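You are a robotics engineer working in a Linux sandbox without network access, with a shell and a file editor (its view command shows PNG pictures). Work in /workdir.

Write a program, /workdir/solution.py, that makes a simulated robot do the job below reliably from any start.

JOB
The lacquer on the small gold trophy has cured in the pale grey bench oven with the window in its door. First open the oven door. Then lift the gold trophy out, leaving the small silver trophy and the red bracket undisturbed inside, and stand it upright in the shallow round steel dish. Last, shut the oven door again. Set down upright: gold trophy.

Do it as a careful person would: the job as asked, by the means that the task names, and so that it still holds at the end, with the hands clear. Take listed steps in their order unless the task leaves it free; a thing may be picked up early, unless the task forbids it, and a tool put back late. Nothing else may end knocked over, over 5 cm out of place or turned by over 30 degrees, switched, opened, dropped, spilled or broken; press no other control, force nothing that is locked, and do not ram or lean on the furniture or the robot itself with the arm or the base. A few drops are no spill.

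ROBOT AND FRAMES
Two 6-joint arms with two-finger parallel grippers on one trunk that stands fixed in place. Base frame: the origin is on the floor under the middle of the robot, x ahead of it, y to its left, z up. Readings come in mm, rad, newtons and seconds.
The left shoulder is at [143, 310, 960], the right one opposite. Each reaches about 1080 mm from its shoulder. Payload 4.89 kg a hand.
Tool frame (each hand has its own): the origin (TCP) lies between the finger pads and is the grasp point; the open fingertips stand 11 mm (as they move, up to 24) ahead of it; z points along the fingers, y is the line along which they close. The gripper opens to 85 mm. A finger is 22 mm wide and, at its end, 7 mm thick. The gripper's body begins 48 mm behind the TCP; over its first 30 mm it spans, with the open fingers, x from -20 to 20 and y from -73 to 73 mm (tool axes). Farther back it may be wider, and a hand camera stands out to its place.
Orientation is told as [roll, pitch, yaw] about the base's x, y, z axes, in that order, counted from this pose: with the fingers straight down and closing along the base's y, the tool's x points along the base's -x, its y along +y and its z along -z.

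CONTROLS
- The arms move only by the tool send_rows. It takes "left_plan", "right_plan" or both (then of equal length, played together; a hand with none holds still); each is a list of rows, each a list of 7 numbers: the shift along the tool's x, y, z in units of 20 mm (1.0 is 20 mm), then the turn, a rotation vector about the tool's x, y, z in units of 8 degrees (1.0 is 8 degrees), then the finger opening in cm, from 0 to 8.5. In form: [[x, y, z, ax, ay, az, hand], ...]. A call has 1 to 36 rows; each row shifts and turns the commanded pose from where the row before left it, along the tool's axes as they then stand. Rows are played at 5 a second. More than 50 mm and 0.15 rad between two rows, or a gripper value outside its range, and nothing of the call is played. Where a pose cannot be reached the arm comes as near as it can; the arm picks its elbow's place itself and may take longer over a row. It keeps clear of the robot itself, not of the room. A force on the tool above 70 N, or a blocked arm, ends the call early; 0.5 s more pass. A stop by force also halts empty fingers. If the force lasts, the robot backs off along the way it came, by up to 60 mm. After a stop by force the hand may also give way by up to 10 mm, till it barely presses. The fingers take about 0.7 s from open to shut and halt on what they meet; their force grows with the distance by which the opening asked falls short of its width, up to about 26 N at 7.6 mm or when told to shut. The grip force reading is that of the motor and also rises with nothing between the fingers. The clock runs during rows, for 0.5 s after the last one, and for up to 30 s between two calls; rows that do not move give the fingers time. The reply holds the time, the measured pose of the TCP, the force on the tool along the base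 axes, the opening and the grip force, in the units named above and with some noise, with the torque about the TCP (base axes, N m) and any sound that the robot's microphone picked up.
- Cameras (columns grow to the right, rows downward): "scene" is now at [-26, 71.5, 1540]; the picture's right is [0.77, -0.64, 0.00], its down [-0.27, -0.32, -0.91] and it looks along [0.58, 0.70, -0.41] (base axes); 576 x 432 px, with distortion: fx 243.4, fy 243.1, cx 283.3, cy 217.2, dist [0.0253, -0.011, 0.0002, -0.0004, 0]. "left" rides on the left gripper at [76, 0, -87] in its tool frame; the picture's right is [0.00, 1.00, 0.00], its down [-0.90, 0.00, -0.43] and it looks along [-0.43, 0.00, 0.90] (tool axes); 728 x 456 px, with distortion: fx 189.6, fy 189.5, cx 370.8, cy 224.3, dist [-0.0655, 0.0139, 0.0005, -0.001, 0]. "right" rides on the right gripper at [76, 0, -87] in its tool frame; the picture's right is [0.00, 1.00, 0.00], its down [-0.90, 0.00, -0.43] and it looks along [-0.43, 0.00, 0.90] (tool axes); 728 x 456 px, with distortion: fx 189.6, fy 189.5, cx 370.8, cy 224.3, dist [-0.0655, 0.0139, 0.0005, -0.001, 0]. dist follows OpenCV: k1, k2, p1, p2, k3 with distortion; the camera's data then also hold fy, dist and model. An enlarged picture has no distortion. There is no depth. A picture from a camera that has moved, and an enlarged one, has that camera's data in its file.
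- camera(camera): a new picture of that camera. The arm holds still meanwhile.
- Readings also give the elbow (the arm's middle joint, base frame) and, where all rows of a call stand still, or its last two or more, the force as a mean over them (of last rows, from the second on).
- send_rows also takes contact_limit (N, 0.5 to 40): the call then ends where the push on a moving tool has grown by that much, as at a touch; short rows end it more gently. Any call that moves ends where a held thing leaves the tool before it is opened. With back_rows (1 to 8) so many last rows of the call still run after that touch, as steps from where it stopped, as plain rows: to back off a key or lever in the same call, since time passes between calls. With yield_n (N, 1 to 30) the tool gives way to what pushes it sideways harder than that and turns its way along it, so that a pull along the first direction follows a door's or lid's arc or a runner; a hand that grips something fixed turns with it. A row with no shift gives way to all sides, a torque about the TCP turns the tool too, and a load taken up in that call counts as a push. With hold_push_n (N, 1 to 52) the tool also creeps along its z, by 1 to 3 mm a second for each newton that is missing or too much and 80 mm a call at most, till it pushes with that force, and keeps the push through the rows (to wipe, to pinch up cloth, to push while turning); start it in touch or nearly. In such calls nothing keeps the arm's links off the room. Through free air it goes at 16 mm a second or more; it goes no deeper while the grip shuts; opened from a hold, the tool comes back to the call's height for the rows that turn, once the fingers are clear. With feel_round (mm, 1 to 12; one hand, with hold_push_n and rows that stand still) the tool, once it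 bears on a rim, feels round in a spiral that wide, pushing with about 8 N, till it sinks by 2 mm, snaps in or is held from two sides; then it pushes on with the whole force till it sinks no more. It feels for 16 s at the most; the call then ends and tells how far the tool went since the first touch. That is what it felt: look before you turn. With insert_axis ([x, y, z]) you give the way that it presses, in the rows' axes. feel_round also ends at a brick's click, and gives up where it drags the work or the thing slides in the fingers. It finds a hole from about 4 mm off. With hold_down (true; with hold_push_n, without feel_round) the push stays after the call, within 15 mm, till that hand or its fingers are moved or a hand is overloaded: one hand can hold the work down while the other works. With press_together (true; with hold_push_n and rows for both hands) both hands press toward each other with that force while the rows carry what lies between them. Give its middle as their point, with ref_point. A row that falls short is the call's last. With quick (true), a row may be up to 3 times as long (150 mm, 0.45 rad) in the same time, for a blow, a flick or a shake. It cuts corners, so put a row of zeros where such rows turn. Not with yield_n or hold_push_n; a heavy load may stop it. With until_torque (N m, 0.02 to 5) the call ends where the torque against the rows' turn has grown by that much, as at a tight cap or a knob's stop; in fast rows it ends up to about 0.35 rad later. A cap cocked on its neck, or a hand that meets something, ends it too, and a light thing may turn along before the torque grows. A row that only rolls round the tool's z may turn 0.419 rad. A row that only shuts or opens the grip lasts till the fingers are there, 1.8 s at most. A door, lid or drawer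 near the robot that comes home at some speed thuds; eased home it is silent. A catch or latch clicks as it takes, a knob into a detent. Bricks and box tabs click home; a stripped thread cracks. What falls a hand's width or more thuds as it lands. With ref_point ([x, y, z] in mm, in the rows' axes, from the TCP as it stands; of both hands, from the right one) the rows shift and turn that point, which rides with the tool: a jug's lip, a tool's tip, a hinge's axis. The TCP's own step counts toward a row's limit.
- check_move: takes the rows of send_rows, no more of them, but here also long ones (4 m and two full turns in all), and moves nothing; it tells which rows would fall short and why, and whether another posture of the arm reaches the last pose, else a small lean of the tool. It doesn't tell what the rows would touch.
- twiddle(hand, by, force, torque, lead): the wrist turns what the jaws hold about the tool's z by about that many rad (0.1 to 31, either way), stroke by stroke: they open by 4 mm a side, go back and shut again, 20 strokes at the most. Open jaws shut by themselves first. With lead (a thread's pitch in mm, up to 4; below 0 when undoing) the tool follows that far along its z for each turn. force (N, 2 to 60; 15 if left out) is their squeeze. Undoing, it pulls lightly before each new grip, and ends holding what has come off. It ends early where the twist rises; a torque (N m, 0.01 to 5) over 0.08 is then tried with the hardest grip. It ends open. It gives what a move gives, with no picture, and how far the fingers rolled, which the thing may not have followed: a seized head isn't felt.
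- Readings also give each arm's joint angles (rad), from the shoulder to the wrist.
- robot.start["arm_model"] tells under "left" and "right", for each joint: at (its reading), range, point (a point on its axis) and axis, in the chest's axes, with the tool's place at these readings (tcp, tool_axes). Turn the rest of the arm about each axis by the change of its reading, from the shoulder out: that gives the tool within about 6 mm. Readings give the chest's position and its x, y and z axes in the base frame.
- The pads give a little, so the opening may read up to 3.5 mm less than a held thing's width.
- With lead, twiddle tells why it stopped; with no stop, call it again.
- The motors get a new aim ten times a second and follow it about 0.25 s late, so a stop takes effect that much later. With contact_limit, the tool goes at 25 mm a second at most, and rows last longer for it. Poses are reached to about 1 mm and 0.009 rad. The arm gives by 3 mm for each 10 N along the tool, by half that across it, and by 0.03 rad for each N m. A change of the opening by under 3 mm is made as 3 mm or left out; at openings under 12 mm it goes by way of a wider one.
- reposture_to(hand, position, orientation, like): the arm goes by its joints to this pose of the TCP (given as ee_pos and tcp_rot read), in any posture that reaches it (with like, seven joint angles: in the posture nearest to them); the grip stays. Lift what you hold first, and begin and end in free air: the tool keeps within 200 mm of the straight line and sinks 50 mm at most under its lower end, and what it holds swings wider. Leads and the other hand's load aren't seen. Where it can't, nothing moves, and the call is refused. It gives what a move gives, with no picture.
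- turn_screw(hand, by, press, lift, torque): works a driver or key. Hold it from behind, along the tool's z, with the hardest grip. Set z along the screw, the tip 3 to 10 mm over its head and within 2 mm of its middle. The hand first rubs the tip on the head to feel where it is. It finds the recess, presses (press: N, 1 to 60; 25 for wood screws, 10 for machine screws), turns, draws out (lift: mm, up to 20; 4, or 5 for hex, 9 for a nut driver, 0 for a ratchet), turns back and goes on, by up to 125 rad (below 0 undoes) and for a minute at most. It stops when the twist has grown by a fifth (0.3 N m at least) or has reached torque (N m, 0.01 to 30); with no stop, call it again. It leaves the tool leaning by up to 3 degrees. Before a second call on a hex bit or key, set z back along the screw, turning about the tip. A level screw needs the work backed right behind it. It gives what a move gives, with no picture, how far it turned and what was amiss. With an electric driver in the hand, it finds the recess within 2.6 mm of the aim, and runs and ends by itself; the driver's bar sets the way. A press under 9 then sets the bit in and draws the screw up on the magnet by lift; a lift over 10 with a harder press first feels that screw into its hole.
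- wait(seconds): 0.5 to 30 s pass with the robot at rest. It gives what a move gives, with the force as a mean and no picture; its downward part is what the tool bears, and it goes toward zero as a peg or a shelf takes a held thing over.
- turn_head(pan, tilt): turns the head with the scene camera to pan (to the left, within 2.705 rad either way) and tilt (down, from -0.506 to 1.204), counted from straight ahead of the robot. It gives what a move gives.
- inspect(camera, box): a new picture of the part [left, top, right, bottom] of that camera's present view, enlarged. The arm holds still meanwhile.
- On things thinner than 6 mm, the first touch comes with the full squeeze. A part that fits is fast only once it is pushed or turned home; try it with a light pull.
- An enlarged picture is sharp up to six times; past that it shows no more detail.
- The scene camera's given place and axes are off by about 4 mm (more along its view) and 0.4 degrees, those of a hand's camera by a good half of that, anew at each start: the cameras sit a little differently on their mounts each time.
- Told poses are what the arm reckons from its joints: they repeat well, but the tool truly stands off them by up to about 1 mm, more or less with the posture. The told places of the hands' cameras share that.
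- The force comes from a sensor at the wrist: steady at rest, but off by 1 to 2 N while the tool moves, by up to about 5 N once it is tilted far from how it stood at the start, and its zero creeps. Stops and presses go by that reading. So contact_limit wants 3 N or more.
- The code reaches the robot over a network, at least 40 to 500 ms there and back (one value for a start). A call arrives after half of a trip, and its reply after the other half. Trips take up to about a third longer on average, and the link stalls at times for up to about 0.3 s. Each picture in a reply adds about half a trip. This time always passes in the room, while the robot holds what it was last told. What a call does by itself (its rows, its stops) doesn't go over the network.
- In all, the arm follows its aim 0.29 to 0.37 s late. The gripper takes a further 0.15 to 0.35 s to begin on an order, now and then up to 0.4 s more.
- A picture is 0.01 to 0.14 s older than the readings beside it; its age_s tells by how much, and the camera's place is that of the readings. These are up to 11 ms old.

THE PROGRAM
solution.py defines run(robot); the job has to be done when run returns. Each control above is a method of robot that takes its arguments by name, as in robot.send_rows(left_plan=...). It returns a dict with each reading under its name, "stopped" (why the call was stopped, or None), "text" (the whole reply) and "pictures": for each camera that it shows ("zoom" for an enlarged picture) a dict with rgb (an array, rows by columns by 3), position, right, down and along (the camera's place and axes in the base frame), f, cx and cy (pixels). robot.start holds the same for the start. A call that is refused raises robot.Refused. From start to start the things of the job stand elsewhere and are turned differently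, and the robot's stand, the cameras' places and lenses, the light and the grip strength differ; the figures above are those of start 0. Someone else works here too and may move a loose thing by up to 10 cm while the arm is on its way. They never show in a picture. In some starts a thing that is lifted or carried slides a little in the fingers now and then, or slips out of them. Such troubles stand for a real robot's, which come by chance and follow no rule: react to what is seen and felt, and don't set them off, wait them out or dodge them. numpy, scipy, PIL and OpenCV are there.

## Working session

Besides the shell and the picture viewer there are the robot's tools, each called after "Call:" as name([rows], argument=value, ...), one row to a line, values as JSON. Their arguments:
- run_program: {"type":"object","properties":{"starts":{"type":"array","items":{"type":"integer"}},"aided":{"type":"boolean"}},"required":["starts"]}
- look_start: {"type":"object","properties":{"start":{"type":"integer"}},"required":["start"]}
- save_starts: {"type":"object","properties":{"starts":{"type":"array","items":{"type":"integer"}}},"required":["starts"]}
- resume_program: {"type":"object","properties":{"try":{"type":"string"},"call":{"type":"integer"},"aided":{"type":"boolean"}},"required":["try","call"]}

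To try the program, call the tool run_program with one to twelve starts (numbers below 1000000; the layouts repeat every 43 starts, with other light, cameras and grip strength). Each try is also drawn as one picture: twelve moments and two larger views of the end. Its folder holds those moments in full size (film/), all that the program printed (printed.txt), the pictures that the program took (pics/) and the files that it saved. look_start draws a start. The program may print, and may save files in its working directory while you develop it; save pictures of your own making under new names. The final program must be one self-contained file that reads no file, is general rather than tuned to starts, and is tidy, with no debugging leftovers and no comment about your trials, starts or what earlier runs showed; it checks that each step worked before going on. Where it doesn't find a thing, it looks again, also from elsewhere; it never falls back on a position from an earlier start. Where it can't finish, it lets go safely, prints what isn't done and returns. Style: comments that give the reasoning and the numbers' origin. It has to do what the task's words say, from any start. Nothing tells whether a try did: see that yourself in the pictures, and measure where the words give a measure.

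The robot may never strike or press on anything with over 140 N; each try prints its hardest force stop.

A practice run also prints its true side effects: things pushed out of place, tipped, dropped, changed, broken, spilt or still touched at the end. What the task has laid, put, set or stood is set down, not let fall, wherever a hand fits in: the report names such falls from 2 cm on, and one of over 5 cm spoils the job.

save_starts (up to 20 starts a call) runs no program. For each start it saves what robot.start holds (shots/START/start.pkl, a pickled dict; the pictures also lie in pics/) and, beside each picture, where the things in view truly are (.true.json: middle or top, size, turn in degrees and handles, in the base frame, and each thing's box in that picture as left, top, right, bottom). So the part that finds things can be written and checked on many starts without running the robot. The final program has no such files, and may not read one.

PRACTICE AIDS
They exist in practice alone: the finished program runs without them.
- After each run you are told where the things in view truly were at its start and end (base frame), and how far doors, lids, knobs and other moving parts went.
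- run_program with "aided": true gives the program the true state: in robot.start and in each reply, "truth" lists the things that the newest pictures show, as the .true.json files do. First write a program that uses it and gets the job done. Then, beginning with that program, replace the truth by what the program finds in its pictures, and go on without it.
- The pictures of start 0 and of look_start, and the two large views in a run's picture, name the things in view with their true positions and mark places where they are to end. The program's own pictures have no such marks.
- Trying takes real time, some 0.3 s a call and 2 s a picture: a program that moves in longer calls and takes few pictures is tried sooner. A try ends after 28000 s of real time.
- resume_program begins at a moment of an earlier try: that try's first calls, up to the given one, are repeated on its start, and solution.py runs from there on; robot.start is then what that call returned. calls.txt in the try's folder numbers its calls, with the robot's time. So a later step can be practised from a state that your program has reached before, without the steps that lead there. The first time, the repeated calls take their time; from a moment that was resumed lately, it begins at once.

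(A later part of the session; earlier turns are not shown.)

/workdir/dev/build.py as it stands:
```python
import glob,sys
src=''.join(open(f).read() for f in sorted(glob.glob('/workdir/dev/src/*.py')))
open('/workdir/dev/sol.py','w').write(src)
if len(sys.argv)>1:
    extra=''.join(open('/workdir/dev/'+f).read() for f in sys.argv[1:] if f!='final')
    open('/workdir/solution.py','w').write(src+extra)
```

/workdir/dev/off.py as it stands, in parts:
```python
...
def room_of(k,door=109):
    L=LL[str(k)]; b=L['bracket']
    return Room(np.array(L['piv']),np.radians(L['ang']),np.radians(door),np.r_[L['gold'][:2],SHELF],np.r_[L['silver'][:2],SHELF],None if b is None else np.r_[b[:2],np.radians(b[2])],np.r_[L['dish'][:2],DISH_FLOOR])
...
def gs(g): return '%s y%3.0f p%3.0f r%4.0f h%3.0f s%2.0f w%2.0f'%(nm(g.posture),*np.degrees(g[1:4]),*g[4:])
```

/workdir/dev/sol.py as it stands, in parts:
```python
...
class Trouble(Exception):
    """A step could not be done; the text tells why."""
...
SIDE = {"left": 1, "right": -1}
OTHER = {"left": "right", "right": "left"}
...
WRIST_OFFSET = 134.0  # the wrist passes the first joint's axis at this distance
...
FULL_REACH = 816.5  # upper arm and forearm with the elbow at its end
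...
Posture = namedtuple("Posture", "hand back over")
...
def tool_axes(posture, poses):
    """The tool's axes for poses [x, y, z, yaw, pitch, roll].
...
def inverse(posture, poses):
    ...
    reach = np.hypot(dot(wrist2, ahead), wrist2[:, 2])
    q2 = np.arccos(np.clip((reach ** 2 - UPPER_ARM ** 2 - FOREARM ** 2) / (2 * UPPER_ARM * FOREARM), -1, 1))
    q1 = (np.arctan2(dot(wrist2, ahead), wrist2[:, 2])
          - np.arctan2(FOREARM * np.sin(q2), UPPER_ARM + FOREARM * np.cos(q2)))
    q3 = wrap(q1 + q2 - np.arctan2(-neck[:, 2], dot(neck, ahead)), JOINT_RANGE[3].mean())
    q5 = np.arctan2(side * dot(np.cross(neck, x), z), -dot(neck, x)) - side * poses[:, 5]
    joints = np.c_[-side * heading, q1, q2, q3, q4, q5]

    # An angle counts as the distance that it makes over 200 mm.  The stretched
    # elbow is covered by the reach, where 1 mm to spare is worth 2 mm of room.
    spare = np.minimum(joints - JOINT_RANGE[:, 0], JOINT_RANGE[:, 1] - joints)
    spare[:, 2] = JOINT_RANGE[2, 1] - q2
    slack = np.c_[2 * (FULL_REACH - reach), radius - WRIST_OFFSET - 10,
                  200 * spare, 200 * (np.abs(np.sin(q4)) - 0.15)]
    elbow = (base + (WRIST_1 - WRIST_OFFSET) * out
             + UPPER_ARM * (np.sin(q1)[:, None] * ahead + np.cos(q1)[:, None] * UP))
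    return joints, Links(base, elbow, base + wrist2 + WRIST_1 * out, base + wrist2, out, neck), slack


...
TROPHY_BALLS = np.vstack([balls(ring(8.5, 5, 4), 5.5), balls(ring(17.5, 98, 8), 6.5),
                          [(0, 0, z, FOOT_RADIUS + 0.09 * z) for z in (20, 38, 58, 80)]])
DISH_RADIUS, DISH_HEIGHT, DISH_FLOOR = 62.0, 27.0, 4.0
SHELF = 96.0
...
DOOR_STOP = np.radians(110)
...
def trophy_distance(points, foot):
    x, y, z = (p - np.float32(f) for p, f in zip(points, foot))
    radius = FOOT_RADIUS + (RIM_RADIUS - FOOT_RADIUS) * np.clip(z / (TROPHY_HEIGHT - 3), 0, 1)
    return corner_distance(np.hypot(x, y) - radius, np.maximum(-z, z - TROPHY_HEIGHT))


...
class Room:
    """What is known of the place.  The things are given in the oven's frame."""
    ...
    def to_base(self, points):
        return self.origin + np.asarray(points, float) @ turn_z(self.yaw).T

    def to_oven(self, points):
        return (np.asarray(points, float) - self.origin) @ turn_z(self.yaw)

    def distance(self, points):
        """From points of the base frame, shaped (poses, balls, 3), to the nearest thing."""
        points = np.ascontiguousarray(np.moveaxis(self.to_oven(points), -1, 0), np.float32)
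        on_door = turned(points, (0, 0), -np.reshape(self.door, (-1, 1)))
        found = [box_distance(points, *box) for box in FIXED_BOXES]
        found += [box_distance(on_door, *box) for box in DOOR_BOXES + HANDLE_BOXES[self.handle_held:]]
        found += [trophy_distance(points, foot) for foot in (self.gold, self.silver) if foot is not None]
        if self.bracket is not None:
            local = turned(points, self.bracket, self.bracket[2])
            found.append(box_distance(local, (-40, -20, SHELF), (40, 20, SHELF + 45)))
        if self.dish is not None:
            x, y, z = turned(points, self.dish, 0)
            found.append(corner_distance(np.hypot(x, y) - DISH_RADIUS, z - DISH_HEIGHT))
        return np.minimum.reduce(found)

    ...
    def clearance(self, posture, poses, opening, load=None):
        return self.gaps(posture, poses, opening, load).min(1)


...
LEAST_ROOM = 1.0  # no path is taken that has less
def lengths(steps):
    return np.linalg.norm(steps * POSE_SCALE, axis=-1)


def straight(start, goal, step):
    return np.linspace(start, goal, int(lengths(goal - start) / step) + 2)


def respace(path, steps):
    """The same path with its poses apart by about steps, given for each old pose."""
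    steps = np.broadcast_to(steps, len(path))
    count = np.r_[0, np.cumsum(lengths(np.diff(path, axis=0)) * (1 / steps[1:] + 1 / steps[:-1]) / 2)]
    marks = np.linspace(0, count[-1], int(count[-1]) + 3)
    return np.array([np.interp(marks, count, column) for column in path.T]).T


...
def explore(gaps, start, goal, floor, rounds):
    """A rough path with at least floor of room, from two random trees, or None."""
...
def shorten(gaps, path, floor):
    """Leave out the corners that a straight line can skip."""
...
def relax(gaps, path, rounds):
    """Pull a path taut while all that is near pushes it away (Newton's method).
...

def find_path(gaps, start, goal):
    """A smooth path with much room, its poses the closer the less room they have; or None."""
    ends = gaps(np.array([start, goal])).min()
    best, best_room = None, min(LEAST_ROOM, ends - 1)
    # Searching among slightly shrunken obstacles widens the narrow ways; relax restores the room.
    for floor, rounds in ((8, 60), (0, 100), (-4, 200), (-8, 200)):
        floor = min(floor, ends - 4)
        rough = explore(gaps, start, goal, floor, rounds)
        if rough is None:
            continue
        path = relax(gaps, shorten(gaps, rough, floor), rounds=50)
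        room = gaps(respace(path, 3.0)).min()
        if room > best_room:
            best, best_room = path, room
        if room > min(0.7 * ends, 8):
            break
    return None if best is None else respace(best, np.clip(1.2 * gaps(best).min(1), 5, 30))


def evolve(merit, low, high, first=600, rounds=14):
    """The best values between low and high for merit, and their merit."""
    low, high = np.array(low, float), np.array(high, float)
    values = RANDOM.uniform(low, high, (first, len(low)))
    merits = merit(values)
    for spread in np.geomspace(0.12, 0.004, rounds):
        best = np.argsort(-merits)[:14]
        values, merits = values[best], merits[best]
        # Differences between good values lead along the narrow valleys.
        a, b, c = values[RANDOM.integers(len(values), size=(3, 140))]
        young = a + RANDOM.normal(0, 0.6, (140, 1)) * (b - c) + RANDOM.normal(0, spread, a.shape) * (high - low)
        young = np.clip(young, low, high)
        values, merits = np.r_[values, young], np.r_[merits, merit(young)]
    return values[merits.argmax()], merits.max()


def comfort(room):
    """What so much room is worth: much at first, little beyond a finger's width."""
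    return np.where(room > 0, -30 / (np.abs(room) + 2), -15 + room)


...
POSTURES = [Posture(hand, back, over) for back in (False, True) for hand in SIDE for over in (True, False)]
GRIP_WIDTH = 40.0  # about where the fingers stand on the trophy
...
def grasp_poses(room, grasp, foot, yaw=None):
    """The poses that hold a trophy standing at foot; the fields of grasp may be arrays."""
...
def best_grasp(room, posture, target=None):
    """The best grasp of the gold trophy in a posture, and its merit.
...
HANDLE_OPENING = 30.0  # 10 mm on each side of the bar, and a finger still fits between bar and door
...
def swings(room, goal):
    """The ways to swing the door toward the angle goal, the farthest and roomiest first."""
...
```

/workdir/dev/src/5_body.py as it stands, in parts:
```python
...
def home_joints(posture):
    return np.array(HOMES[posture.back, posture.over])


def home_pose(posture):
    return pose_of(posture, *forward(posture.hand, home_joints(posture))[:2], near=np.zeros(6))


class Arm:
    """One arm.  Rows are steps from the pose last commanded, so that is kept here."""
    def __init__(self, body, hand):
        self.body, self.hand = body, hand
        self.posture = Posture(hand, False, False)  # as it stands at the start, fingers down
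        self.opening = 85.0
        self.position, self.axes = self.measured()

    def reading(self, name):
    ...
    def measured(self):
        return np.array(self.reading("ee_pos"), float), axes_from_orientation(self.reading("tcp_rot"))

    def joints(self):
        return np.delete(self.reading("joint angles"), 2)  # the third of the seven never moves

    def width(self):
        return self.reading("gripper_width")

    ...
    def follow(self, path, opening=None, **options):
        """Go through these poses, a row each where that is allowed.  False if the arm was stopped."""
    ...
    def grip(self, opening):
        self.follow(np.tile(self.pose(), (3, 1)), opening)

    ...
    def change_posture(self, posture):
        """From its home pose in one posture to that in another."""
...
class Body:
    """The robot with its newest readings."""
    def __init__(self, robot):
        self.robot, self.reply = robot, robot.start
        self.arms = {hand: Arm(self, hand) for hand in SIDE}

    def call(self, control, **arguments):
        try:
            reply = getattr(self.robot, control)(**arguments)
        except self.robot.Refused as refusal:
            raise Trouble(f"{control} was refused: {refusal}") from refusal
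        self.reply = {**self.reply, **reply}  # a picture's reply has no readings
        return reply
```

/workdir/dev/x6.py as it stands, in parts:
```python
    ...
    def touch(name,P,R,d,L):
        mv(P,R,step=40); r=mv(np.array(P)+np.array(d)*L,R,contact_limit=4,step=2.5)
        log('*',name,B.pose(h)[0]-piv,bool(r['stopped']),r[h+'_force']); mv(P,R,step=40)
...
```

```bash
cd /workdir && python3 - <<'E'
import re
p='dev/src/1_kin.py'
s=open(p).read()
s=s.replace('''    # An angle counts as the distance that it makes over 200 mm.  The stretched
    # elbow is covered by the reach, where 1 mm to spare is worth 2 mm of room.
''','''    # These limits are known exactly, so little slack is worth much room: 1 mm of
    # reach as much as 5 mm.  The reach also stands for the stretched elbow's range.
''')
s=s.replace('''2 * (FULL_REACH - reach), radius - WRIST_OFFSET - 10,
                  200 * spare,''','''5 * (FULL_REACH - reach), radius - WRIST_OFFSET - 10,
                  300 * spare,''')
open(p,'w').write(s)

p='dev/src/2_room.py'
s=open(p).read()
s=s.replace('''        found += [trophy_distance(points, foot) for foot in (self.gold, self.silver) if foot is not None]
''','''        if self.gold is not None:
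            found.append(trophy_distance(points, self.gold) + 1.5)  # brushing this one does no harm
        if self.silver is not None:
            found.append(trophy_distance(points, self.silver))
''')
open(p,'w').write(s)

p='dev/src/3_plan.py'
s=open(p).read()
a=s.index('def find_path'); b=s.index('def evolve')
s=s[:a]+'''def find_path(gaps, start, goal, hint=None):
    """A smooth path with much room, its poses the closer the less room they have; or None.

    hint: a path that led nearly from start to goal before.
    """
    def rough_paths():
        if hint is not None:
            yield np.r_[[start], hint[1:-1], [goal]]
        # Searching among slightly shrunken obstacles widens the narrow ways; relax restores the room.
        for floor, rounds in ((8, 60), (0, 100), (-4, 200), (-7, 200), (-4, 300)):
            floor = min(floor, ends - 4)
            rough = explore(gaps, start, goal, floor, rounds)
            if rough is not None:
                yield shorten(gaps, rough, floor)

    ends = gaps(np.array([start, goal])).min()
    best, best_room = None, min(LEAST_ROOM, ends - 1)
    for rough in rough_paths():
        path = relax(gaps, rough, rounds=50)
        room = gaps(respace(path, 3.0)).min()
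        if room > best_room:
            best, best_room = path, room
        if room > min(0.6 * ends, ends - 1, 7):
            break
    return None if best is None else respace(best, np.clip(1.2 * gaps(best).min(1), 5, 30))


'''+s[b:]
open(p,'w').write(s)
E
cat > dev/src/4_sight.py <<'E'


# ---------------------------------------------------------------------------
# Pictures
# ---------------------------------------------------------------------------

CAMERA_PLACE = np.array([76.0, 0.0, -87.0])  # of a hand's camera, in the tool's frame


def box_corners(low, high):
    return np.array([(x, y, z) for x in (low[0], high[0]) for y in (low[1], high[1]) for z in (low[2], high[2])], float)


class Camera:
    """A camera as it is told: its place, its axes (right, down, along) and its lens."""

    def __init__(self, picture):
        self.position = np.array(picture["position"], float)
        self.axes = np.c_[picture["right"], picture["down"], picture["along"]]
        self.focal = np.array([picture["f"], picture.get("fy", picture["f"])])
        self.centre = np.array([picture["cx"], picture["cy"]])
        self.size = np.array(picture["rgb"].shape[1::-1])
        self.bend = picture.get("dist", (0, 0))[:2]

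    def box_round(self, points):
        """The part of the picture that shows these points, as [left, top, right, bottom]."""
        local = (points - self.position) @ self.axes
        flat = np.clip(local[:, :2] / np.maximum(local[:, 2:], 1), -2.2, 2.2)
        square = np.minimum((flat ** 2).sum(1, keepdims=True), 4)
        pixels = self.centre + self.focal * flat * (1 + self.bend[0] * square + self.bend[1] * square ** 2)
        low, high = np.clip([pixels.min(0), pixels.max(0)], 0, self.size)
        span = self.size * np.clip(((high - low) / self.size).max(), 1 / 6, 1)  # sharp up to six times
        corner = np.clip((low + high - span) / 2, 0, self.size - span)
        return [int(value) for value in (*corner, *(corner + span))]
E
cat > dev/src/6_job.py <<'E'


# ---------------------------------------------------------------------------
# The job
# ---------------------------------------------------------------------------

WIDE_OPEN = DOOR_STOP - np.radians(1)
OVEN_FRONT = box_corners((-10, -530, -10), (30, 20, 350))
OVEN_INSIDE = box_corners((45, -335, 85), (280, -25, 215))
DISH_GROUND = box_corners((-200, -950, 0), (220, -250, 40))

# Places for a hand's camera in the oven's frame, each with a roll.  Two views
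# rolled against each other show how the camera truly sits on the hand.
EYES_SHUT = [((-330, -60, 330), 1.3), ((-300, -260, 300), -1.3)]
EYES_OPEN = {"left": [((-200, -170, 240), 1.3), ((-230, -60, 290), -1.3)],
             "right": [((-200, -330, 280), 1.3), ((-230, -210, 300), -1.3)]}

# way_in: from the arm's home to the grasp.  foot: where the trophy is stood.
Plan = namedtuple("Plan", "grasp foot way_in way_out")


def load_of(room, grasp):
    """The held trophy as balls in the tool's frame."""
    pose = grasp_poses(room, grasp, np.zeros(3))
    centres = (room.to_base(np.zeros(3)) + TROPHY_BALLS[:, :3] - pose[:3]) @ tool_axes(grasp.posture, pose)
    return np.c_[centres, TROPHY_BALLS[:, 3]]


def lookout(room, posture, eye, target, roll, opening, load=None):
    """A roomy pose that has the hand's camera near eye with target in its view, or None."""
    def poses(changes):
        eyes = room.to_base(eye + changes[:, :3])
        ahead = room.to_base(target) - eyes
        angles = np.c_[np.arctan2(ahead[:, 1], ahead[:, 0]), np.arctan2(-ahead[:, 2], np.hypot(*ahead.T[:2])),
                       np.full(len(eyes), roll)] + changes[:, 3:]
        return np.c_[eyes - tool_axes(posture, np.c_[eyes, angles]) @ CAMERA_PLACE, angles]

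    def merit(changes):
        return np.minimum(room.clearance(posture, poses(changes), opening, load), 35) - 0.1 * lengths(changes)

    freedom = np.array([120, 120, 70, 0.35, 0.35, 0.6])
    pose = poses(evolve(merit, -freedom, freedom, 300, 6)[0][None])
    return pose[0] if room.clearance(posture, pose, opening, load)[0] > 15 else None


def set_down_pose(room, grasp, foot):
    """The pose with the most room in which this hold stands the trophy at foot, and that room."""
    poses = grasp_poses(room, grasp, foot, yaw=np.arange(-1.5, 1.5, 0.03))
    rooms = replace(room, gold=None).clearance(grasp.posture, poses, max(grasp.opening, 52))
    best = np.argmax(np.minimum(rooms, 30) - 2 * np.abs(poses[:, 3] - room.yaw))
    return poses[best], rooms[best]


def resting_places(room, grasp):
    """Places on the shelf that this hold can reach and from which another grasp leads to the dish."""
    emptied = replace(room, gold=None)
    feet = np.array([(x, y, SHELF) for x in range(60, 230, 20) for y in range(-290, -60, 20)], float)
    free = emptied.distance(room.to_base(feet[:, None] + [[0, 0, 60], [0, 0, 90]])).min(1)
    ease = np.minimum(free, 60) - 0.25 * feet[:, 0]  # near the front and clear of everything
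    found = []
    for foot in feet[np.argsort(-ease)][np.sort(free[np.argsort(-ease)] > 36)[::-1] | True]:
        if emptied.distance(room.to_base(foot + [[[0, 0, 60], [0, 0, 90]]])).min() < 36:
            continue
        if any(np.linalg.norm(foot - other) < 35 for _, other in found):
            continue
        room_there = set_down_pose(room, grasp, foot)[1]
        if room_there > 4:
            there = replace(room, gold=foot)
            merit = max(best_grasp(there, posture, room.dish)[1] for posture in POSTURES if not posture.back)
            found.append((merit + comfort(room_there), foot))
            if found[-1][0] > -6 or len(found) == 8:
                break
    return [foot for merit, foot in sorted(found, key=lambda pair: -pair[0]) if merit > -14]


def grasp_options(room):
    """Ways to move the trophy, best first: a grasp and where to stand it."""
    def search(posture, target):
        found = best_grasp(room, posture, target)
        if -30 < found[1] < -4:  # near the limit it pays to search longer
            found = max([found] + [best_grasp(room, posture, target) for _ in range(3)], key=lambda pair: pair[1])
        return found

    options = [(*search(posture, room.dish), True) for posture in POSTURES if not posture.back]
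    if max(merit for _, merit, _ in options) < -5:
        # Taking it twice is slower and gives more chances to go wrong, so it must gain something.
        for posture in POSTURES:
            grasp, merit = search(posture, None)
            options.append((grasp, merit - 3 - 0.7 * posture.back, False))
    for grasp, merit, direct in sorted(options, key=lambda option: -option[1]):
        pose = grasp_poses(room, grasp, room.gold)
        if room.clearance(grasp.posture, pose[None], grasp.opening)[0] > 1.5:
            for foot in [room.dish] if direct else resting_places(room, grasp)[:2]:
                if set_down_pose(room, grasp, foot)[1] > 3:
                    yield grasp, foot


def carry_path(room, grasp, start, foot, hint=None):
    """From the trophy's place, held, to just above foot; or None."""
    load = load_of(room, grasp)

    def gaps(poses):
        return replace(room, gold=None).gaps(grasp.posture, poses, GRIP_WIDTH, load)

    def raised(pose):
        offsets, _ = evolve(lambda d: np.minimum(gaps(pose + d).min(1), 9) - 0.1 * lengths(d),
                            [-5, -5, 4, -0.02, -0.02, -0.02], [5, 5, 12, 0.02, 0.02, 0.02], 100, 4)
        return pose + offsets

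    end = set_down_pose(room, grasp, foot)[0]
    above = raised(end) if foot[2] == SHELF else end + [0, 0, DISH_HEIGHT + 15, 0, 0, 0]
    path = find_path(gaps, raised(start), above, hint)
    return None if path is None else np.r_[straight(start, path[0], 3)[:-1], path]


def plan_fetch(room):
    for grasp, foot in grasp_options(room):
        posture, pose = grasp.posture, grasp_poses(room, grasp, room.gold)
        way_in = find_path(lambda poses: room.gaps(posture, poses, grasp.opening), home_pose(posture), pose)
        way_out = None if way_in is None else carry_path(room, grasp, pose, foot)
        if way_out is not None:
            return Plan(grasp, foot, way_in, way_out)
    raise Trouble("no hand can reach the gold trophy without disturbing something")


class Job:
    def __init__(self, robot):
        self.body = Body(robot)
        self.arms = self.body.arms
        self.room = None

    # -- moving --------------------------------------------------------------

    def now(self, **changes):
        """The room with the arms as they stand."""
        return replace(self.room, parked={hand: arm.joints() for hand, arm in self.arms.items()}, **changes)

    def at_home(self, **changes):
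        """The room as it will be when each arm in turn finds the other parked."""
        parked = {hand: home_joints(arm.posture._replace(back=False)) for hand, arm in self.arms.items()}
        return replace(self.room, parked=parked, **changes)

    def path(self, arm, goal, hint=None):
        room = self.now()
        path = find_path(lambda poses: room.gaps(arm.posture, poses, arm.width(), arm.load), arm.pose(), goal, hint)
        if path is None:
            raise Trouble(f"no free way for the {arm.hand} arm")
        return path

    def drive(self, arm, path):
        """Follow a path; where there is little room, stop at the first touch."""
        narrow = self.now().clearance(arm.posture, path[1:], arm.width(), arm.load) < 7
        narrow = np.convolve(narrow, np.ones(5))[2:-2] > 0
        for part in np.split(np.arange(len(narrow)), np.flatnonzero(np.diff(narrow)) + 1):
            if not arm.follow(path[1:][part], **({"contact_limit": 9} if narrow[part[0]] else {})):
                return False
        return True

    def go(self, arm, goal, hint=None):
        for _ in range(3):
            if lengths(goal - arm.pose()) < 1 or self.drive(arm, self.path(arm, goal, hint)):
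                return
            hint = None
        raise Trouble(f"the {arm.hand} arm was stopped again and again")

    def park(self, arm):
        """Bring an arm home, leaning forward, where it is out of the other's way."""
        self.go(arm, home_pose(arm.posture))
        if arm.posture.back:
            arm.change_posture(Posture(arm.hand, False, not arm.posture.over))

    def take(self, posture):
        """The arm for this posture, ready in it, with the other arm parked."""
        self.park(self.arms[OTHER[posture.hand]])
        arm = self.arms[posture.hand]
        if arm.posture != posture:
            self.go(arm, home_pose(arm.posture))
            arm.change_posture(posture)
        return arm

    def raise_arms(self):
        """From the start pose straight up and in, then tip the hands toward the bench."""
        for arm in self.arms.values():
            home = home_pose(arm.posture)
            start = np.r_[arm.position, 0, np.pi / 2, 0]
            above = np.r_[home[:3] + (-50, 0, 10), start[3:]]
            if not arm.follow(np.r_[straight(start, above, 30)[1:], straight(above, home, 30)[1:]]):
                raise Trouble(f"the {arm.hand} arm could not be raised")

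    # -- looking -------------------------------------------------------------

    def look(self, camera, points, tag=""):
        box = self.body.camera(camera).box_round(self.room.to_base(points))
        return self.body.call("inspect", camera=camera, box=box)["pictures"]["zoom"]

    def move_eye(self, hand, eye, target, roll):
        """Bring a hand's camera near eye.  False if there is no room for that."""
        arm = self.take(self.arms[hand].posture._replace(back=False))
        pose = lookout(self.now(), arm.posture, np.array(eye), np.array(target), roll, arm.width(), arm.load)
        if pose is not None:
            self.go(arm, pose)
        return pose is not None

    def study_oven(self):
        self.look("scene", OVEN_FRONT, "shut")
        hand = swings(self.at_home(), WIDE_OPEN)[0].posture.hand
        for eye, roll in EYES_SHUT:
            if self.move_eye(hand, eye, (20, -255, 170), roll):
                self.look(hand, OVEN_FRONT, "shut")

    def survey(self):
        for hand in SIDE:
            for eye, roll in EYES_OPEN[hand]:
                if self.move_eye(hand, eye, (120, -200, 160), roll):
                    self.look(hand, OVEN_FRONT, "front")
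                    self.look(hand, OVEN_INSIDE, "inside")
        self.park(self.arms["right"])
        self.look("scene", OVEN_FRONT, "front")
        self.look("scene", DISH_GROUND, "ground")
        self.update()

    # -- the door ------------------------------------------------------------

    def swing_door(self, goal):
        """Take the handle, swing the door as far toward goal as one hand can, and let go."""
        options = swings(self.at_home(), goal)
        if not options:
            raise Trouble("the door's handle is out of reach")
        swing = options[0]
        arm = self.take(swing.posture)
        arm.grip(HANDLE_OPENING)
        self.go(arm, swing.poses[0])
        arm.grip(0)
        poses = swing.poses
        for _ in range(3):
            poses[1:-1, 3] = (poses[:-2, 3] + 2 * poses[1:-1, 3] + poses[2:, 3]) / 4
        path = respace(poses, np.interp(swing.angles, [0.03, 0.15], [2.5, 20]))
        arm.follow(path[1:])
        self.room.door = swing.angles[-1]
        arm.grip(HANDLE_OPENING)
        return arm

    # -- the trophy ----------------------------------------------------------

    def reach_in(self, arm, plan):
        """Go to the grasp in stages, looking again before each.  False if something has moved."""
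        path = plan.way_in
        for distance in (230, 120, 55, 0):
            path = self.path(arm, grasp_poses(self.room, plan.grasp, self.room.gold), path)
            stop = max(np.flatnonzero(np.linalg.norm(path[:, :3] - path[-1, :3], axis=1) >= distance), default=0)
            if stop and not self.drive(arm, path[:stop + 1]):
                return False
            path = path[stop:]
            if distance:
                before = self.room.gold
                self.look(arm.hand, before + box_corners((-70, -70, -10), (70, 70, 125)), "near")
                self.update()
                if np.linalg.norm(self.room.gold - before) > 5:
                    return False
        return True

    def fetch_once(self):
        plan = plan_fetch(self.at_home())
        grasp, foot = plan.grasp, plan.foot
        arm = self.take(grasp.posture)
        arm.grip(grasp.opening)
        if not self.reach_in(arm, plan):
            self.park(arm)
            return False
        arm.grip(0)
        if not 28 < arm.width() < 50:
            arm.grip(grasp.opening)
            self.park(arm)
            return False
        self.look(arm.hand, self.room.gold + box_corners((-45, -45, -15), (45, 45, 125)), "gripped")
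        way_out = carry_path(self.now(), grasp, arm.pose(), foot, plan.way_out[3:])
        arm.load, self.room.gold = load_of(self.room, grasp), None
        if not self.drive(arm, way_out):
            self.look("scene", OVEN_FRONT, "lost")
            self.look(arm.hand, OVEN_FRONT, "lost")
            raise Trouble("carry stopped")
        around = foot + box_corners((-75, -75, -10), (75, 75, 170))
        self.look(arm.hand, around, "held")
        self.look("scene", around, "held")
        direct = foot is self.room.dish
        self.update(held=True)
        foot = self.room.dish if direct else foot
        end = set_down_pose(self.now(), grasp, foot)[0]
        near = end + [0, 0, 4, 0, 0, 0]
        if direct:
            self.go(arm, end + [0, 0, DISH_HEIGHT + 15, 0, 0, 0])
        arm.follow(straight(arm.pose(), near, 8)[1:], contact_limit=3)
        arm.follow(straight(near, end - [0, 0, 8, 0, 0, 0], 1)[1:], contact_limit=3)
        arm.grip(max(grasp.opening, 52))
        arm.load, self.room.gold = None, np.array(foot)
        path = self.path(arm, home_pose(arm.posture))
        stop = np.flatnonzero(np.linalg.norm(path[:, :3] - path[0, :3], axis=1) < 120)[-1]
        self.drive(arm, path[:stop + 1])
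        self.look(arm.hand, around, "stood")
        self.go(arm, home_pose(arm.posture), path[stop:])
        self.look("scene", around, "stood")
        return direct

    def run(self):
        self.raise_arms()
        self.find_oven()
        self.study_oven()
        self.swing_door(WIDE_OPEN)
        try:
            self.survey()
            for _ in range(4):
                if self.fetch_once():
                    break
                self.update()
        except Trouble as trouble:
            print("NOT DONE:", trouble)
        self.park(self.swing_door(0.0))
        self.look("scene", OVEN_FRONT, "end")


def run(robot):
    Job(robot).run()
E
python3 - <<'E'
p='/workdir/dev/src/6_job.py'
s=open(p).read()
s=s.replace('''    for foot in feet[np.argsort(-ease)][np.sort(free[np.argsort(-ease)] > 36)[::-1] | True]:
        if emptied.distance(room.to_base(foot + [[[0, 0, 60], [0, 0, 90]]])).min() < 36:
            continue
''','''    for foot in feet[[k for k in np.argsort(-ease) if free[k] > 36]]:
''')
open(p,'w').write(s)
p='/workdir/dev/src/5_body.py'
s=open(p).read()
s=s.replace('''        self.opening = 85.0
''','''        self.opening = 85.0
        self.load = None  # what the hand carries, as balls in the tool's frame
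''')
s=s.replace('''        self.arms = {hand: Arm(self, hand) for hand in SIDE}
''','''        self.arms = {hand: Arm(self, hand) for hand in SIDE}
        self.cameras = {name: Camera(picture) for name, picture in robot.start["pictures"].items()}
        self.camera_turns = {hand: arm.axes.T @ self.cameras[hand].axes for hand, arm in self.arms.items()}

    def camera(self, name):
        """A camera as it stands now."""
        camera = self.cameras[name]
        if name in self.arms:
            position, axes = self.arms[name].measured()
            camera.position, camera.axes = position + axes @ CAMERA_PLACE, axes @ self.camera_turns[name]
        return camera
''')
open(p,'w').write(s)
E
cat > dev/aided.py <<'E'
def find_oven(self):
    _truth(self.body.robot.start)
    self.body.call('camera',camera='scene')
    door=_TRUTH['curing oven door']
    piv=np.array(door['pivot'],float); dd=np.array(door['handles'][0])-piv
    ang=np.arctan2(dd[1],dd[0])-np.arctan2(-330,-36); ang=np.radians(round(np.degrees(ang)/15)*15)
    self.room=Room(piv,ang)
def update(self,held=False):
    r=self.room; T=_TRUTH
    foot=lambda t: r.to_oven([*t['centre'][:2],t['foot_top_z'][0]])
    r.silver=foot(T['silver'])
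    if not held: r.gold=foot(T['gold'])
    r.dish=foot(T['steel parts dish'])+[0,0,DISH_FLOOR]
    if 'powdered bracket' in T: r.bracket=np.r_[foot(T['powdered bracket'])[:2],np.radians(T['powdered bracket']['yaw'])-r.yaw]
    log('update',foot(T['gold']),T['gold']['tilt'],r.silver,r.bracket,r.dish)
Job.find_oven,Job.update=find_oven,update
E
cat > dev/logged.py <<'E'


# ---- development only: logging
import time as _time, json as _json, pickle as _pickle
np.set_printoptions(precision=1,suppress=True,linewidth=170)
_LOG=open('log.txt','w')
def log(*a): print(*a,file=_LOG,flush=True)
def _nm(p): return p.hand[0].upper()+' B'[p.back]+'uo'[p.over]
def _gs(g): return '%s y%3.0f p%3.0f r%4.0f h%3.0f s%2.0f w%2.0f'%(_nm(g.posture),*np.degrees(g[1:4]),*g[4:7])
_N=[0]; _TRUTH={}; _META=[]
_call=Body.call
def _truth(r):
    tr=[t for t in r.get('truth',[]) if t['name']=='trophy']
    for t in r.get('truth',[]):
        if t['name']!='trophy': _TRUTH[t['name']]=t
    if len(tr)==2: _TRUTH['gold'],_TRUTH['silver']=tr
    elif len(tr)==1 and 'silver' in _TRUTH:
        _TRUTH['silver' if np.linalg.norm(np.subtract(tr[0]['centre'],_TRUTH['silver']['centre']))<20 else 'gold']=tr[0]
def call(self,control,**a):
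    r=_call(self,control,**a); _N[0]+=1; _truth(r)
    ex=[l for l in r['text'].split('\n') if not l.startswith(('left_','right_','chest','head','clock','stopped','stops so')) and 'joints allow' not in l]
    h='left' if 'left_plan' in a or a.get('hand')=='left' else 'right'
    if control in('send_rows','reposture_to'):
        log('  #%d %.0fs %s %s n%d %s'%(_N[0],r['clock'],h[0],control[:4],len(a.get(h+'_plan',[])),'cl' if 'contact_limit' in a else ''),np.array(r[h+'_ee_pos']),'F',r[h+'_force'],'w',r[h+'_gripper_width'],('STOP '+r['stopped'][:150]) if r['stopped'] else '',' | '.join(ex)[:220])
    return r
Body.call=call
_look=Job.look
def look(self,camera,points,tag=''):
    r=_look(self,camera,points,tag)
    _META.append(dict(n=_N[0],camera=camera,tag=tag,door=self.room.door,joints={h:a.joints() for h,a in self.arms.items()},width={h:a.width() for h,a in self.arms.items()},tool={h:a.measured() for h,a in self.arms.items()},truth=dict(_TRUTH),origin=self.room.origin,yaw=self.room.yaw))
    _pickle.dump(_META,open('meta.pkl','wb')); log('  #%d look'%_N[0],camera,tag)
    return r
Job.look=look
_fp=find_path
def find_path(gaps,start,goal,*a,**k):
    t=_time.process_time(); p=_fp(gaps,start,goal,*a,**k); e=gaps(np.array([start,goal]))
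    log(' path ends',e.min(1),e.argmin(1),None if p is None else 'n%d room %.1f'%(len(p),gaps(respace(p,3.)).min()),'%.1fs'%(_time.process_time()-t)); return p
_opts=grasp_options
def grasp_options(*a):
    for p in _opts(*a):
        log('PLAN',_gs(p[0]),*p[1:]); yield p
E
python3 dev/build.py logged.py aided.py && cd dev && cat > t5.py <<'E'
from off import *
import sol
for k in map(int,sys.argv[1:]):
    room=room_of(k,64 if k==0 else 109); room.parked={h:home_joints(Posture(h,False,False)) for h in SIDE}
    t0=time.time()
    eyes=''.join('x+'[lookout(room,Posture(h,False,False),np.array(e),np.array((120,-200,160)),r,60) is not None] for h in SIDE for e,r in EYES_OPEN[h])
    try: p=plan_fetch(room)
    except Trouble as e: print(k,eyes,'NO','%.0fs'%(time.time()-t0),flush=True); continue
    g=p.grasp; ci=room.clearance(g.posture,respace(p.way_in,3.),g.opening)
    co=replace(room,gold=None).clearance(g.posture,respace(p.way_out,3.)[4:],GRIP_WIDTH,load_of(room,g)).min()
    print(k,eyes,gs(g),'end %.1f in %.1f out %.1f'%(ci[-1],ci.min(),co),'dish' if p.foot is room.dish else p.foot,'%.0fs'%(time.time()-t0),flush=True)
E
(ulimit -v 1400000; timeout 550 python3 t5.py $(seq 0 2 32) > /tmp/a.txt 2>&1 & timeout 550 python3 t5.py $(seq 1 2 31) > /tmp/b.txt 2>&1; wait); cat /tmp/a.txt /tmp/b.txt | sort -n
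```

```text
0 ++++ L o y  1 p 29 r 179 h 88 s12 w83 end 7.3 in 7.0 out 4.4 dish 4s
1 ++++ R u y-10 p 27 r   0 h 82 s 5 w85 end 21.3 in 20.9 out 10.2 dish 4s
2 ++++ NO 7s
3 ++++ R u y 21 p 30 r  -3 h105 s10 w67 end 7.6 in 7.6 out 9.7 dish 9s
4 ++++ RBu y 47 p 13 r   3 h105 s 8 w62 end 6.6 in 4.5 out 4.5 [  60. -270.   96.] 34s
5 ++++ R u y 33 p 21 r  -0 h 97 s 6 w82 end 18.4 in 18.1 out 9.6 dish 4s
6 ++++ L u y 36 p 17 r 183 h 65 s18 w56 end 5.2 in 5.2 out 3.1 [  60. -250.   96.] 10s
7 ++++ R o y  0 p 13 r   0 h 81 s 5 w85 end 21.1 in 20.9 out 10.8 dish 3s
8 ++++ L u y 68 p 17 r  -4 h105 s14 w84 end 4.9 in 4.9 out 4.1 [  60. -270.   96.] 16s
9 ++++ L u y 33 p 23 r   1 h 87 s 7 w78 end 16.6 in 16.6 out 9.7 dish 7s
10 ++++ RBu y-45 p 10 r  -4 h109 s11 w69 end 2.4 in 1.9 out 3.0 [  60. -210.   96.] 19s
11 ++++ R u y -1 p 27 r  -0 h 82 s 3 w85 end 21.4 in 20.7 out 9.5 dish 4s
12 ++++ R o y 48 p -3 r  -1 h 96 s15 w60 end 7.1 in 7.1 out 9.9 dish 11s
13 ++++ L u y -8 p 20 r   2 h101 s 6 w68 end 11.1 in 10.6 out 6.9 dish 5s
14 ++++ R u y -1 p 17 r  -3 h 97 s13 w73 end 10.7 in 10.7 out 9.1 dish 8s
15 ++++ RBo y 23 p-13 r   1 h100 s16 w51 end 3.2 in 3.2 out 6.3 [ 220. -130.   96.] 16s
16 ++++ R u y 62 p 12 r 179 h 70 s18 w54 end 5.2 in 5.2 out 5.5 dish 14s
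17 ++++ L u y 11 p 27 r  -0 h 78 s 4 w85 end 21.7 in 21.5 out 9.5 dish 4s
18 ++++ R u y-57 p 11 r  -2 h 99 s16 w56 end 5.4 in 5.4 out 6.9 dish 11s
19 ++++ RBu y-15 p 13 r   1 h108 s-4 w84 end 4.1 in 4.1 out 4.5 [  60. -270.   96.] 23s
20 ++++ RBu y 20 p 20 r-178 h 48 s22 w58 end 9.9 in 9.9 out 9.1 [  60. -270.   96.] 14s
21 ++++ NO 4s
22 ++++ RBu y 12 p 17 r  -2 h 81 s 4 w75 end 14.2 in 10.1 out 9.0 [  60. -270.   96.] 15s
23 ++++ R u y-13 p 25 r-181 h 52 s 8 w68 end 12.0 in 12.0 out 6.9 dish 8s
24 ++++ RBu y -8 p 20 r   1 h 67 s 7 w64 end 12.2 in 11.1 out 9.0 [  60. -210.   96.] 13s
25 ++++ L u y  4 p 16 r  -1 h107 s15 w63 end 4.5 in 4.5 out 5.9 dish 13s
26 ++++ NO 3s
27 ++++ R u y 51 p 25 r   0 h 88 s 9 w78 end 17.0 in 16.8 out 9.7 dish 4s
28 ++++ R u y-10 p 14 r  -0 h109 s 8 w55 end 4.6 in 4.6 out 3.2 dish 9s
29 ++++ R u y  9 p 24 r-180 h 59 s10 w67 end 6.4 in 6.4 out 3.2 dish 14s
30 ++++ L u y 14 p 15 r   1 h103 s 9 w65 end 7.6 in 7.6 out 7.2 dish 6s
31 ++++ R u y 31 p 27 r  -0 h 85 s 5 w85 end 21.0 in 20.7 out 9.8 dish 4s
32 ++++ R u y 43 p 21 r  -7 h104 s 8 w85 end 7.6 in 7.6 out 6.5 dish 15s
```

Call:
run_program(starts=[49,63], aided=true)

```text
start 49: the program ran to its end; ended at 288 s after 125 calls; force stops 0; side effects: none; picture: runs/027_start49/film.png
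truly, at the start (base frame, mm): curing oven door middle [865.0, 79.0, 1074.0], turned to 0.0 degrees (shut 0.0, open 110.0); trophy middle [1037.0, 179.0, 1048.0], turned -88.0 degrees; steel parts dish middle [853.0, -378.0, 913.0], turned -113.0 degrees; trophy middle [1029.0, 57.0, 1048.0], turned -92.0 degrees; powdered bracket middle [1110.0, 18.0, 1018.0], turned 55.0 degrees
truly, at the end (base frame, mm): curing oven door middle [865.0, 79.0, 1074.0], turned to 0.0 degrees (shut 0.0, open 110.0); trophy middle [852.0, -378.0, 956.0], turned -79.0 degrees; steel parts dish middle [853.0, -378.0, 913.0], turned -113.0 degrees; trophy middle [1029.0, 57.0, 1048.0], turned -92.0 degrees; powdered bracket middle [1110.0, 18.0, 1018.0], turned 55.0 degrees
truly, parts that move: curing oven door turns from 0 (shut) to 110 (open) degrees: 0 at the start, 0 to 110 on the way, 0 at the end; curing oven heat dial turns from 0 (shut) to 90 (open) degrees: 0 at the start, 0 to 0 on the way, 0 at the end; curing oven start button slides from 0 (shut) to 5 (open) mm: -0 at the start, -0 to -0 on the way, -0 at the end; curing oven stop button slides from 0 (shut) to 5 (open) mm: -0 at the start, -0 to -0 on the way, -0 at the end; curing oven fan turns from 0 (shut) to 360 (open) degrees: 0 at the start, 0 to 0 on the way, 0 at the end; axle nuts drawer slides from 0 (shut) to 115 (open) mm: 0 at the start, 0 to 0 on the way, 0 at the end; wing nuts drawer slides from 0 (shut) to 115 (open) mm: -0 at the start, -0 to -0 on the way, -0 at the end; paint shaker start button slides from 0 (shut) to 5 (open) mm: -0 at the start, -0 to -0 on the way, -0 at the end

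start 63: the program ran to its end; ended at 222 s after 77 calls; force stops 0; side effects: none; picture: runs/027_start63/film.png
truly, at the start (base frame, mm): curing oven door middle [815.0, 30.0, 1074.0], turned to 0.0 degrees (shut 0.0, open 110.0); trophy middle [1057.0, 52.0, 1048.0], turned 130.0 degrees; steel parts dish middle [702.0, -234.0, 913.0], turned 61.0 degrees; trophy middle [1038.0, -67.0, 1048.0], turned -62.0 degrees; powdered bracket middle [939.0, 113.0, 1018.0], turned -75.0 degrees
truly, at the end (base frame, mm): curing oven door middle [815.0, 30.0, 1074.0], turned to -0.0 degrees (shut 0.0, open 110.0); trophy middle [861.0, -60.0, 1048.0], turned 51.0 degrees; steel parts dish middle [702.0, -234.0, 913.0], turned 61.0 degrees; trophy middle [1038.0, -67.0, 1048.0], turned -62.0 degrees; powdered bracket middle [939.0, 113.0, 1018.0], turned -75.0 degrees
truly, parts that move: curing oven door turns from 0 (shut) to 110 (open) degrees: 0 at the start, 0 to 109 on the way, -0 at the end; curing oven heat dial turns from 0 (shut) to 90 (open) degrees: 0 at the start, 0 to 0 on the way, 0 at the end; curing oven start button slides from 0 (shut) to 5 (open) mm: -0 at the start, -0 to -0 on the way, -0 at the end; curing oven stop button slides from 0 (shut) to 5 (open) mm: -0 at the start, -0 to -0 on the way, -0 at the end; curing oven fan turns from 0 (shut) to 360 (open) degrees: 0 at the start, 0 to 0 on the way, 0 at the end; wing nuts drawer slides from 0 (shut) to 115 (open) mm: -0 at the start, -0 to -0 on the way, -0 at the end; axle nuts drawer slides from 0 (shut) to 115 (open) mm: 0 at the start, 0 to 0 on the way, 0 at the end; dome nuts drawer slides from 0 (shut) to 115 (open) mm: 0 at the start, 0 to 0 on the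 way, 0 at the end
NOT DONE: reposture_to was refused: it found no way there; nothing moved
```

```bash
cd /workdir; cat > dev/lg.sh <<'E'
#!/bin/bash
# brief log of runs
for d in "$@"; do echo "== $d"; grep -v -e "^ path" -e " look " $d/log.txt | grep -e STOP -e PLAN -e update -e heard -e "out of reach" -e " n3 " -e "leant" | grep -v -e "w 30\.\?[0-9]* *$" -e "w 29\.[0-9] *$" -e "w 9\.[0-9] *$" | cut -c1-230; cat $d/printed.txt | tail -5; done
E
chmod +x dev/lg.sh; dev/lg.sh runs/027*
```

```text
== runs/027_start49
update [184. -81.  96.] 0 [ 176. -203.   96.] [ 257. -242.    1.] [   0. -638.    4.]
PLAN L u y 36 p 17 r 179 h 65 s18 w61 [  60. -270.   96.]
  #32 91s l send n3  [ 447.4  272.6 1370.3] F [1.5, -2.3, -1.1] w 61.2  
update [184. -81.  96.] 0 [ 176. -203.   96.] [ 257. -242.    1.] [   0. -638.    4.]
update [184. -81.  96.] 0 [ 176. -203.   96.] [ 257. -242.    1.] [   0. -638.    4.]
update [184. -81.  96.] 0 [ 176. -203.   96.] [ 257. -242.    1.] [   0. -638.    4.]
  #41 109s l send n3  [1022.5  169.2 1066.5] F [-0.4, -2.2, 0.8] w 40.3  
update [  60. -269.  105.] 0 [ 176. -203.   96.] [ 257. -242.    1.] [   0. -638.    4.]
  #48 122s l send n13 cl [ 895.    -8.9 1066.3] F [2.2, -2.8, -0.4] w 40.3 STOP stopped in row 8 (left hand): the force on the tool changed by as much as was asked; the commanded pose now lies on the row's line, as far along as th
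  #49 123s l send n3  [ 895.    -8.9 1066.3] F [2.0, -3.0, -0.9] w 61.6  
update [  60. -270.   96.] 0 [ 176. -203.   96.] [ 257. -242.    1.] [   0. -638.    4.]
PLAN R u y-36 p 30 r  -0 h 93 s 7 w79 [   0. -638.    4.]
  #54 136s r send n3  [ 448.7 -272.4 1370.1] F [0.2, 2.0, -1.9] w 79.2  
update [  60. -270.   96.] 0 [ 176. -203.   96.] [ 257. -242.    1.] [   0. -638.    4.]
update [  60. -270.   96.] 0 [ 176. -203.   96.] [ 257. -242.    1.] [   0. -638.    4.]
update [  60. -270.   96.] 0 [ 176. -203.   96.] [ 257. -242.    1.] [   0. -638.    4.]
  #62 150s r send n3  [ 908.1   -5.3 1092.5] F [-2.1, 2.0, -1.3] w 42.8  
update [   2. -638.   46.] 1 [ 176. -203.   96.] [ 257. -242.    1.] [   0. -638.    4.]
  #69 162s r send n13 cl [ 849.3 -376.5 1000.5] F [-0.4, 1.9, -1.6] w 42.8 STOP stopped in row 8 (right hand): the force on the tool changed by as much as was asked; the commanded pose now lies on the row's line, as far along as t
  #70 164s r send n3  [ 849.3 -376.4 1000.5] F [-0.3, 1.9, -1.6] w 79.2  
update [   3. -639.    4.] 0 [ 176. -203.   96.] [ 257. -242.    1.] [   0. -638.    4.]
PLAN R o y-16 p 19 r  -0 h 95 s 3 w85 [   0. -638.    4.]
  #76 181s r send n3  [ 447.8 -272.5 1372.1] F [-0.4, 2.5, -1.4] w 85.0  
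update [   3. -639.    4.] 0 [ 176. -203.   96.] [ 257. -242.    1.] [   0. -638.    4.]
update [   3. -639.    4.] 0 [ 176. -203.   96.] [ 257. -242.    1.] [   0. -638.    4.]
  #81 188s r send n3  [ 786.6 -361.6 1016.5] F [-1.3, 2.5, -1.3] w 85.3  
update [   3. -639.    4.] 0 [ 176. -203.   96.] [ 257. -242.    1.] [   0. -638.    4.]
  #84 193s r send n3  [ 853.3 -378.5  999.4] F [-1.1, 2.2, -1.8] w 45.7  
update [   0. -638.   46.] 1 [ 176. -203.   96.] [ 257. -242.    1.] [   0. -638.    4.]
  #91 206s r send n13 cl [ 850.7 -378.8  999.2] F [0.6, 1.8, -1.5] w 45.7 STOP stopped in row 7 (right hand): the force on the tool changed by as much as was asked; the commanded pose now lies on the row's line, as far along as t 
  #92 208s r send n3  [ 850.6 -377.5  999.2] F [0.5, 2.2, -1.5] w 85.0  
update [   1. -639.    4.] 0 [ 176. -203.   96.] [ 257. -242.    1.] [   0. -638.    4.]
PLAN R o y  3 p 18 r  -0 h 95 s 3 w85 [   0. -638.    4.]
  #97 219s r send n3  [ 448.1 -273.6 1373.4] F [0.8, 1.7, -1.5] w 85.0  
update [   1. -639.    4.] 0 [ 176. -203.   96.] [ 257. -242.    1.] [   0. -638.    4.]
update [   1. -639.    4.] 0 [ 176. -203.   96.] [ 257. -242.    1.] [   0. -638.    4.]
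update [   1. -639.    4.] 0 [ 176. -203.   96.] [ 257. -242.    1.] [   0. -638.    4.]
  #105 232s r send n3  [ 851.3 -378.5  999.7] F [0.1, 1.7, -1.3] w 45.4  
update [  -1. -637.   46.] 1 [ 176. -203.   96.] [ 257. -242.    1.] [   0. -638.    4.]
  #112 244s r send n13 cl [ 850.4 -377.1  999.5] F [0.1, 2.1, -1.5] w 45.4 STOP stopped in row 8 (right hand): the force on the tool changed by as much as was asked; the commanded pose now lies on the row's line, as far along as t
  #113 246s r send n3  [ 850.4 -377.2  999.4] F [0.2, 2.2, -1.7] w 85.0  
update [  -1. -638.    4.] 0 [ 176. -203.   96.] [ 257. -242.    1.] [   0. -638.    4.]
  #122 277s l send n10  [ 822.4  -70.7 1085. ] F [14.5, -5.8, 3.6] w 9.4  heard: click
== runs/027_start63
update [ 254. -158.   96.] 0 [ 235. -277.   96.] [136.  -97.   -1.3] [-101. -444.    4.]
PLAN RBu y 20 p 19 r-178 h 53 s22 w66 [  60. -270.   96.]
  #40 118s r send n3  [ 625.  -338.8 1698.1] F [-0.9, 0.7, 2.3] w 66.4  
update [ 254. -158.   96.] 0 [ 235. -277.   96.] [136.  -97.   -1.3] [-101. -444.    4.]
update [ 254. -158.   96.] 0 [ 235. -277.   96.] [136.  -97.   -1.3] [-101. -444.    4.]
update [ 254. -158.   96.] 0 [ 235. -277.   96.] [136.  -97.   -1.3] [-101. -444.    4.]
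  #48 139s r send n3  [1037.5   44.6 1055.8] F [-2.1, 2.3, 1.8] w 38.9  
update [  59. -268.  110.] 2 [ 235. -277.   96.] [136.  -97.   -1.3] [-101. -444.    4.]
  #56 157s r send n13 cl [ 850.6  -44.2 1050.7] F [-2.4, -1.0, 1.0] w 36.8 STOP stopped in row 13 (right hand): the force on the tool changed by as much as was asked; the commanded pose now lies on the row's line, as far along as 
  #57 159s r send n3  [ 850.6  -44.3 1050.8] F [-2.1, -1.5, 0.7] w 65.9  
update [  58. -270.   96.] 0 [ 235. -277.   96.] [136.  -97.   -1.3] [-101. -444.    4.]
PLAN R u y-37 p 30 r  -0 h 94 s 7 w80 [-101. -444.    4.]
  #73 211s l send n10  [ 767.1 -119.8 1082.1] F [3.2, -1.3, 2.0] w 9.7  heard: click
NOT DONE: reposture_to was refused: it found no way there; nothing moved
```

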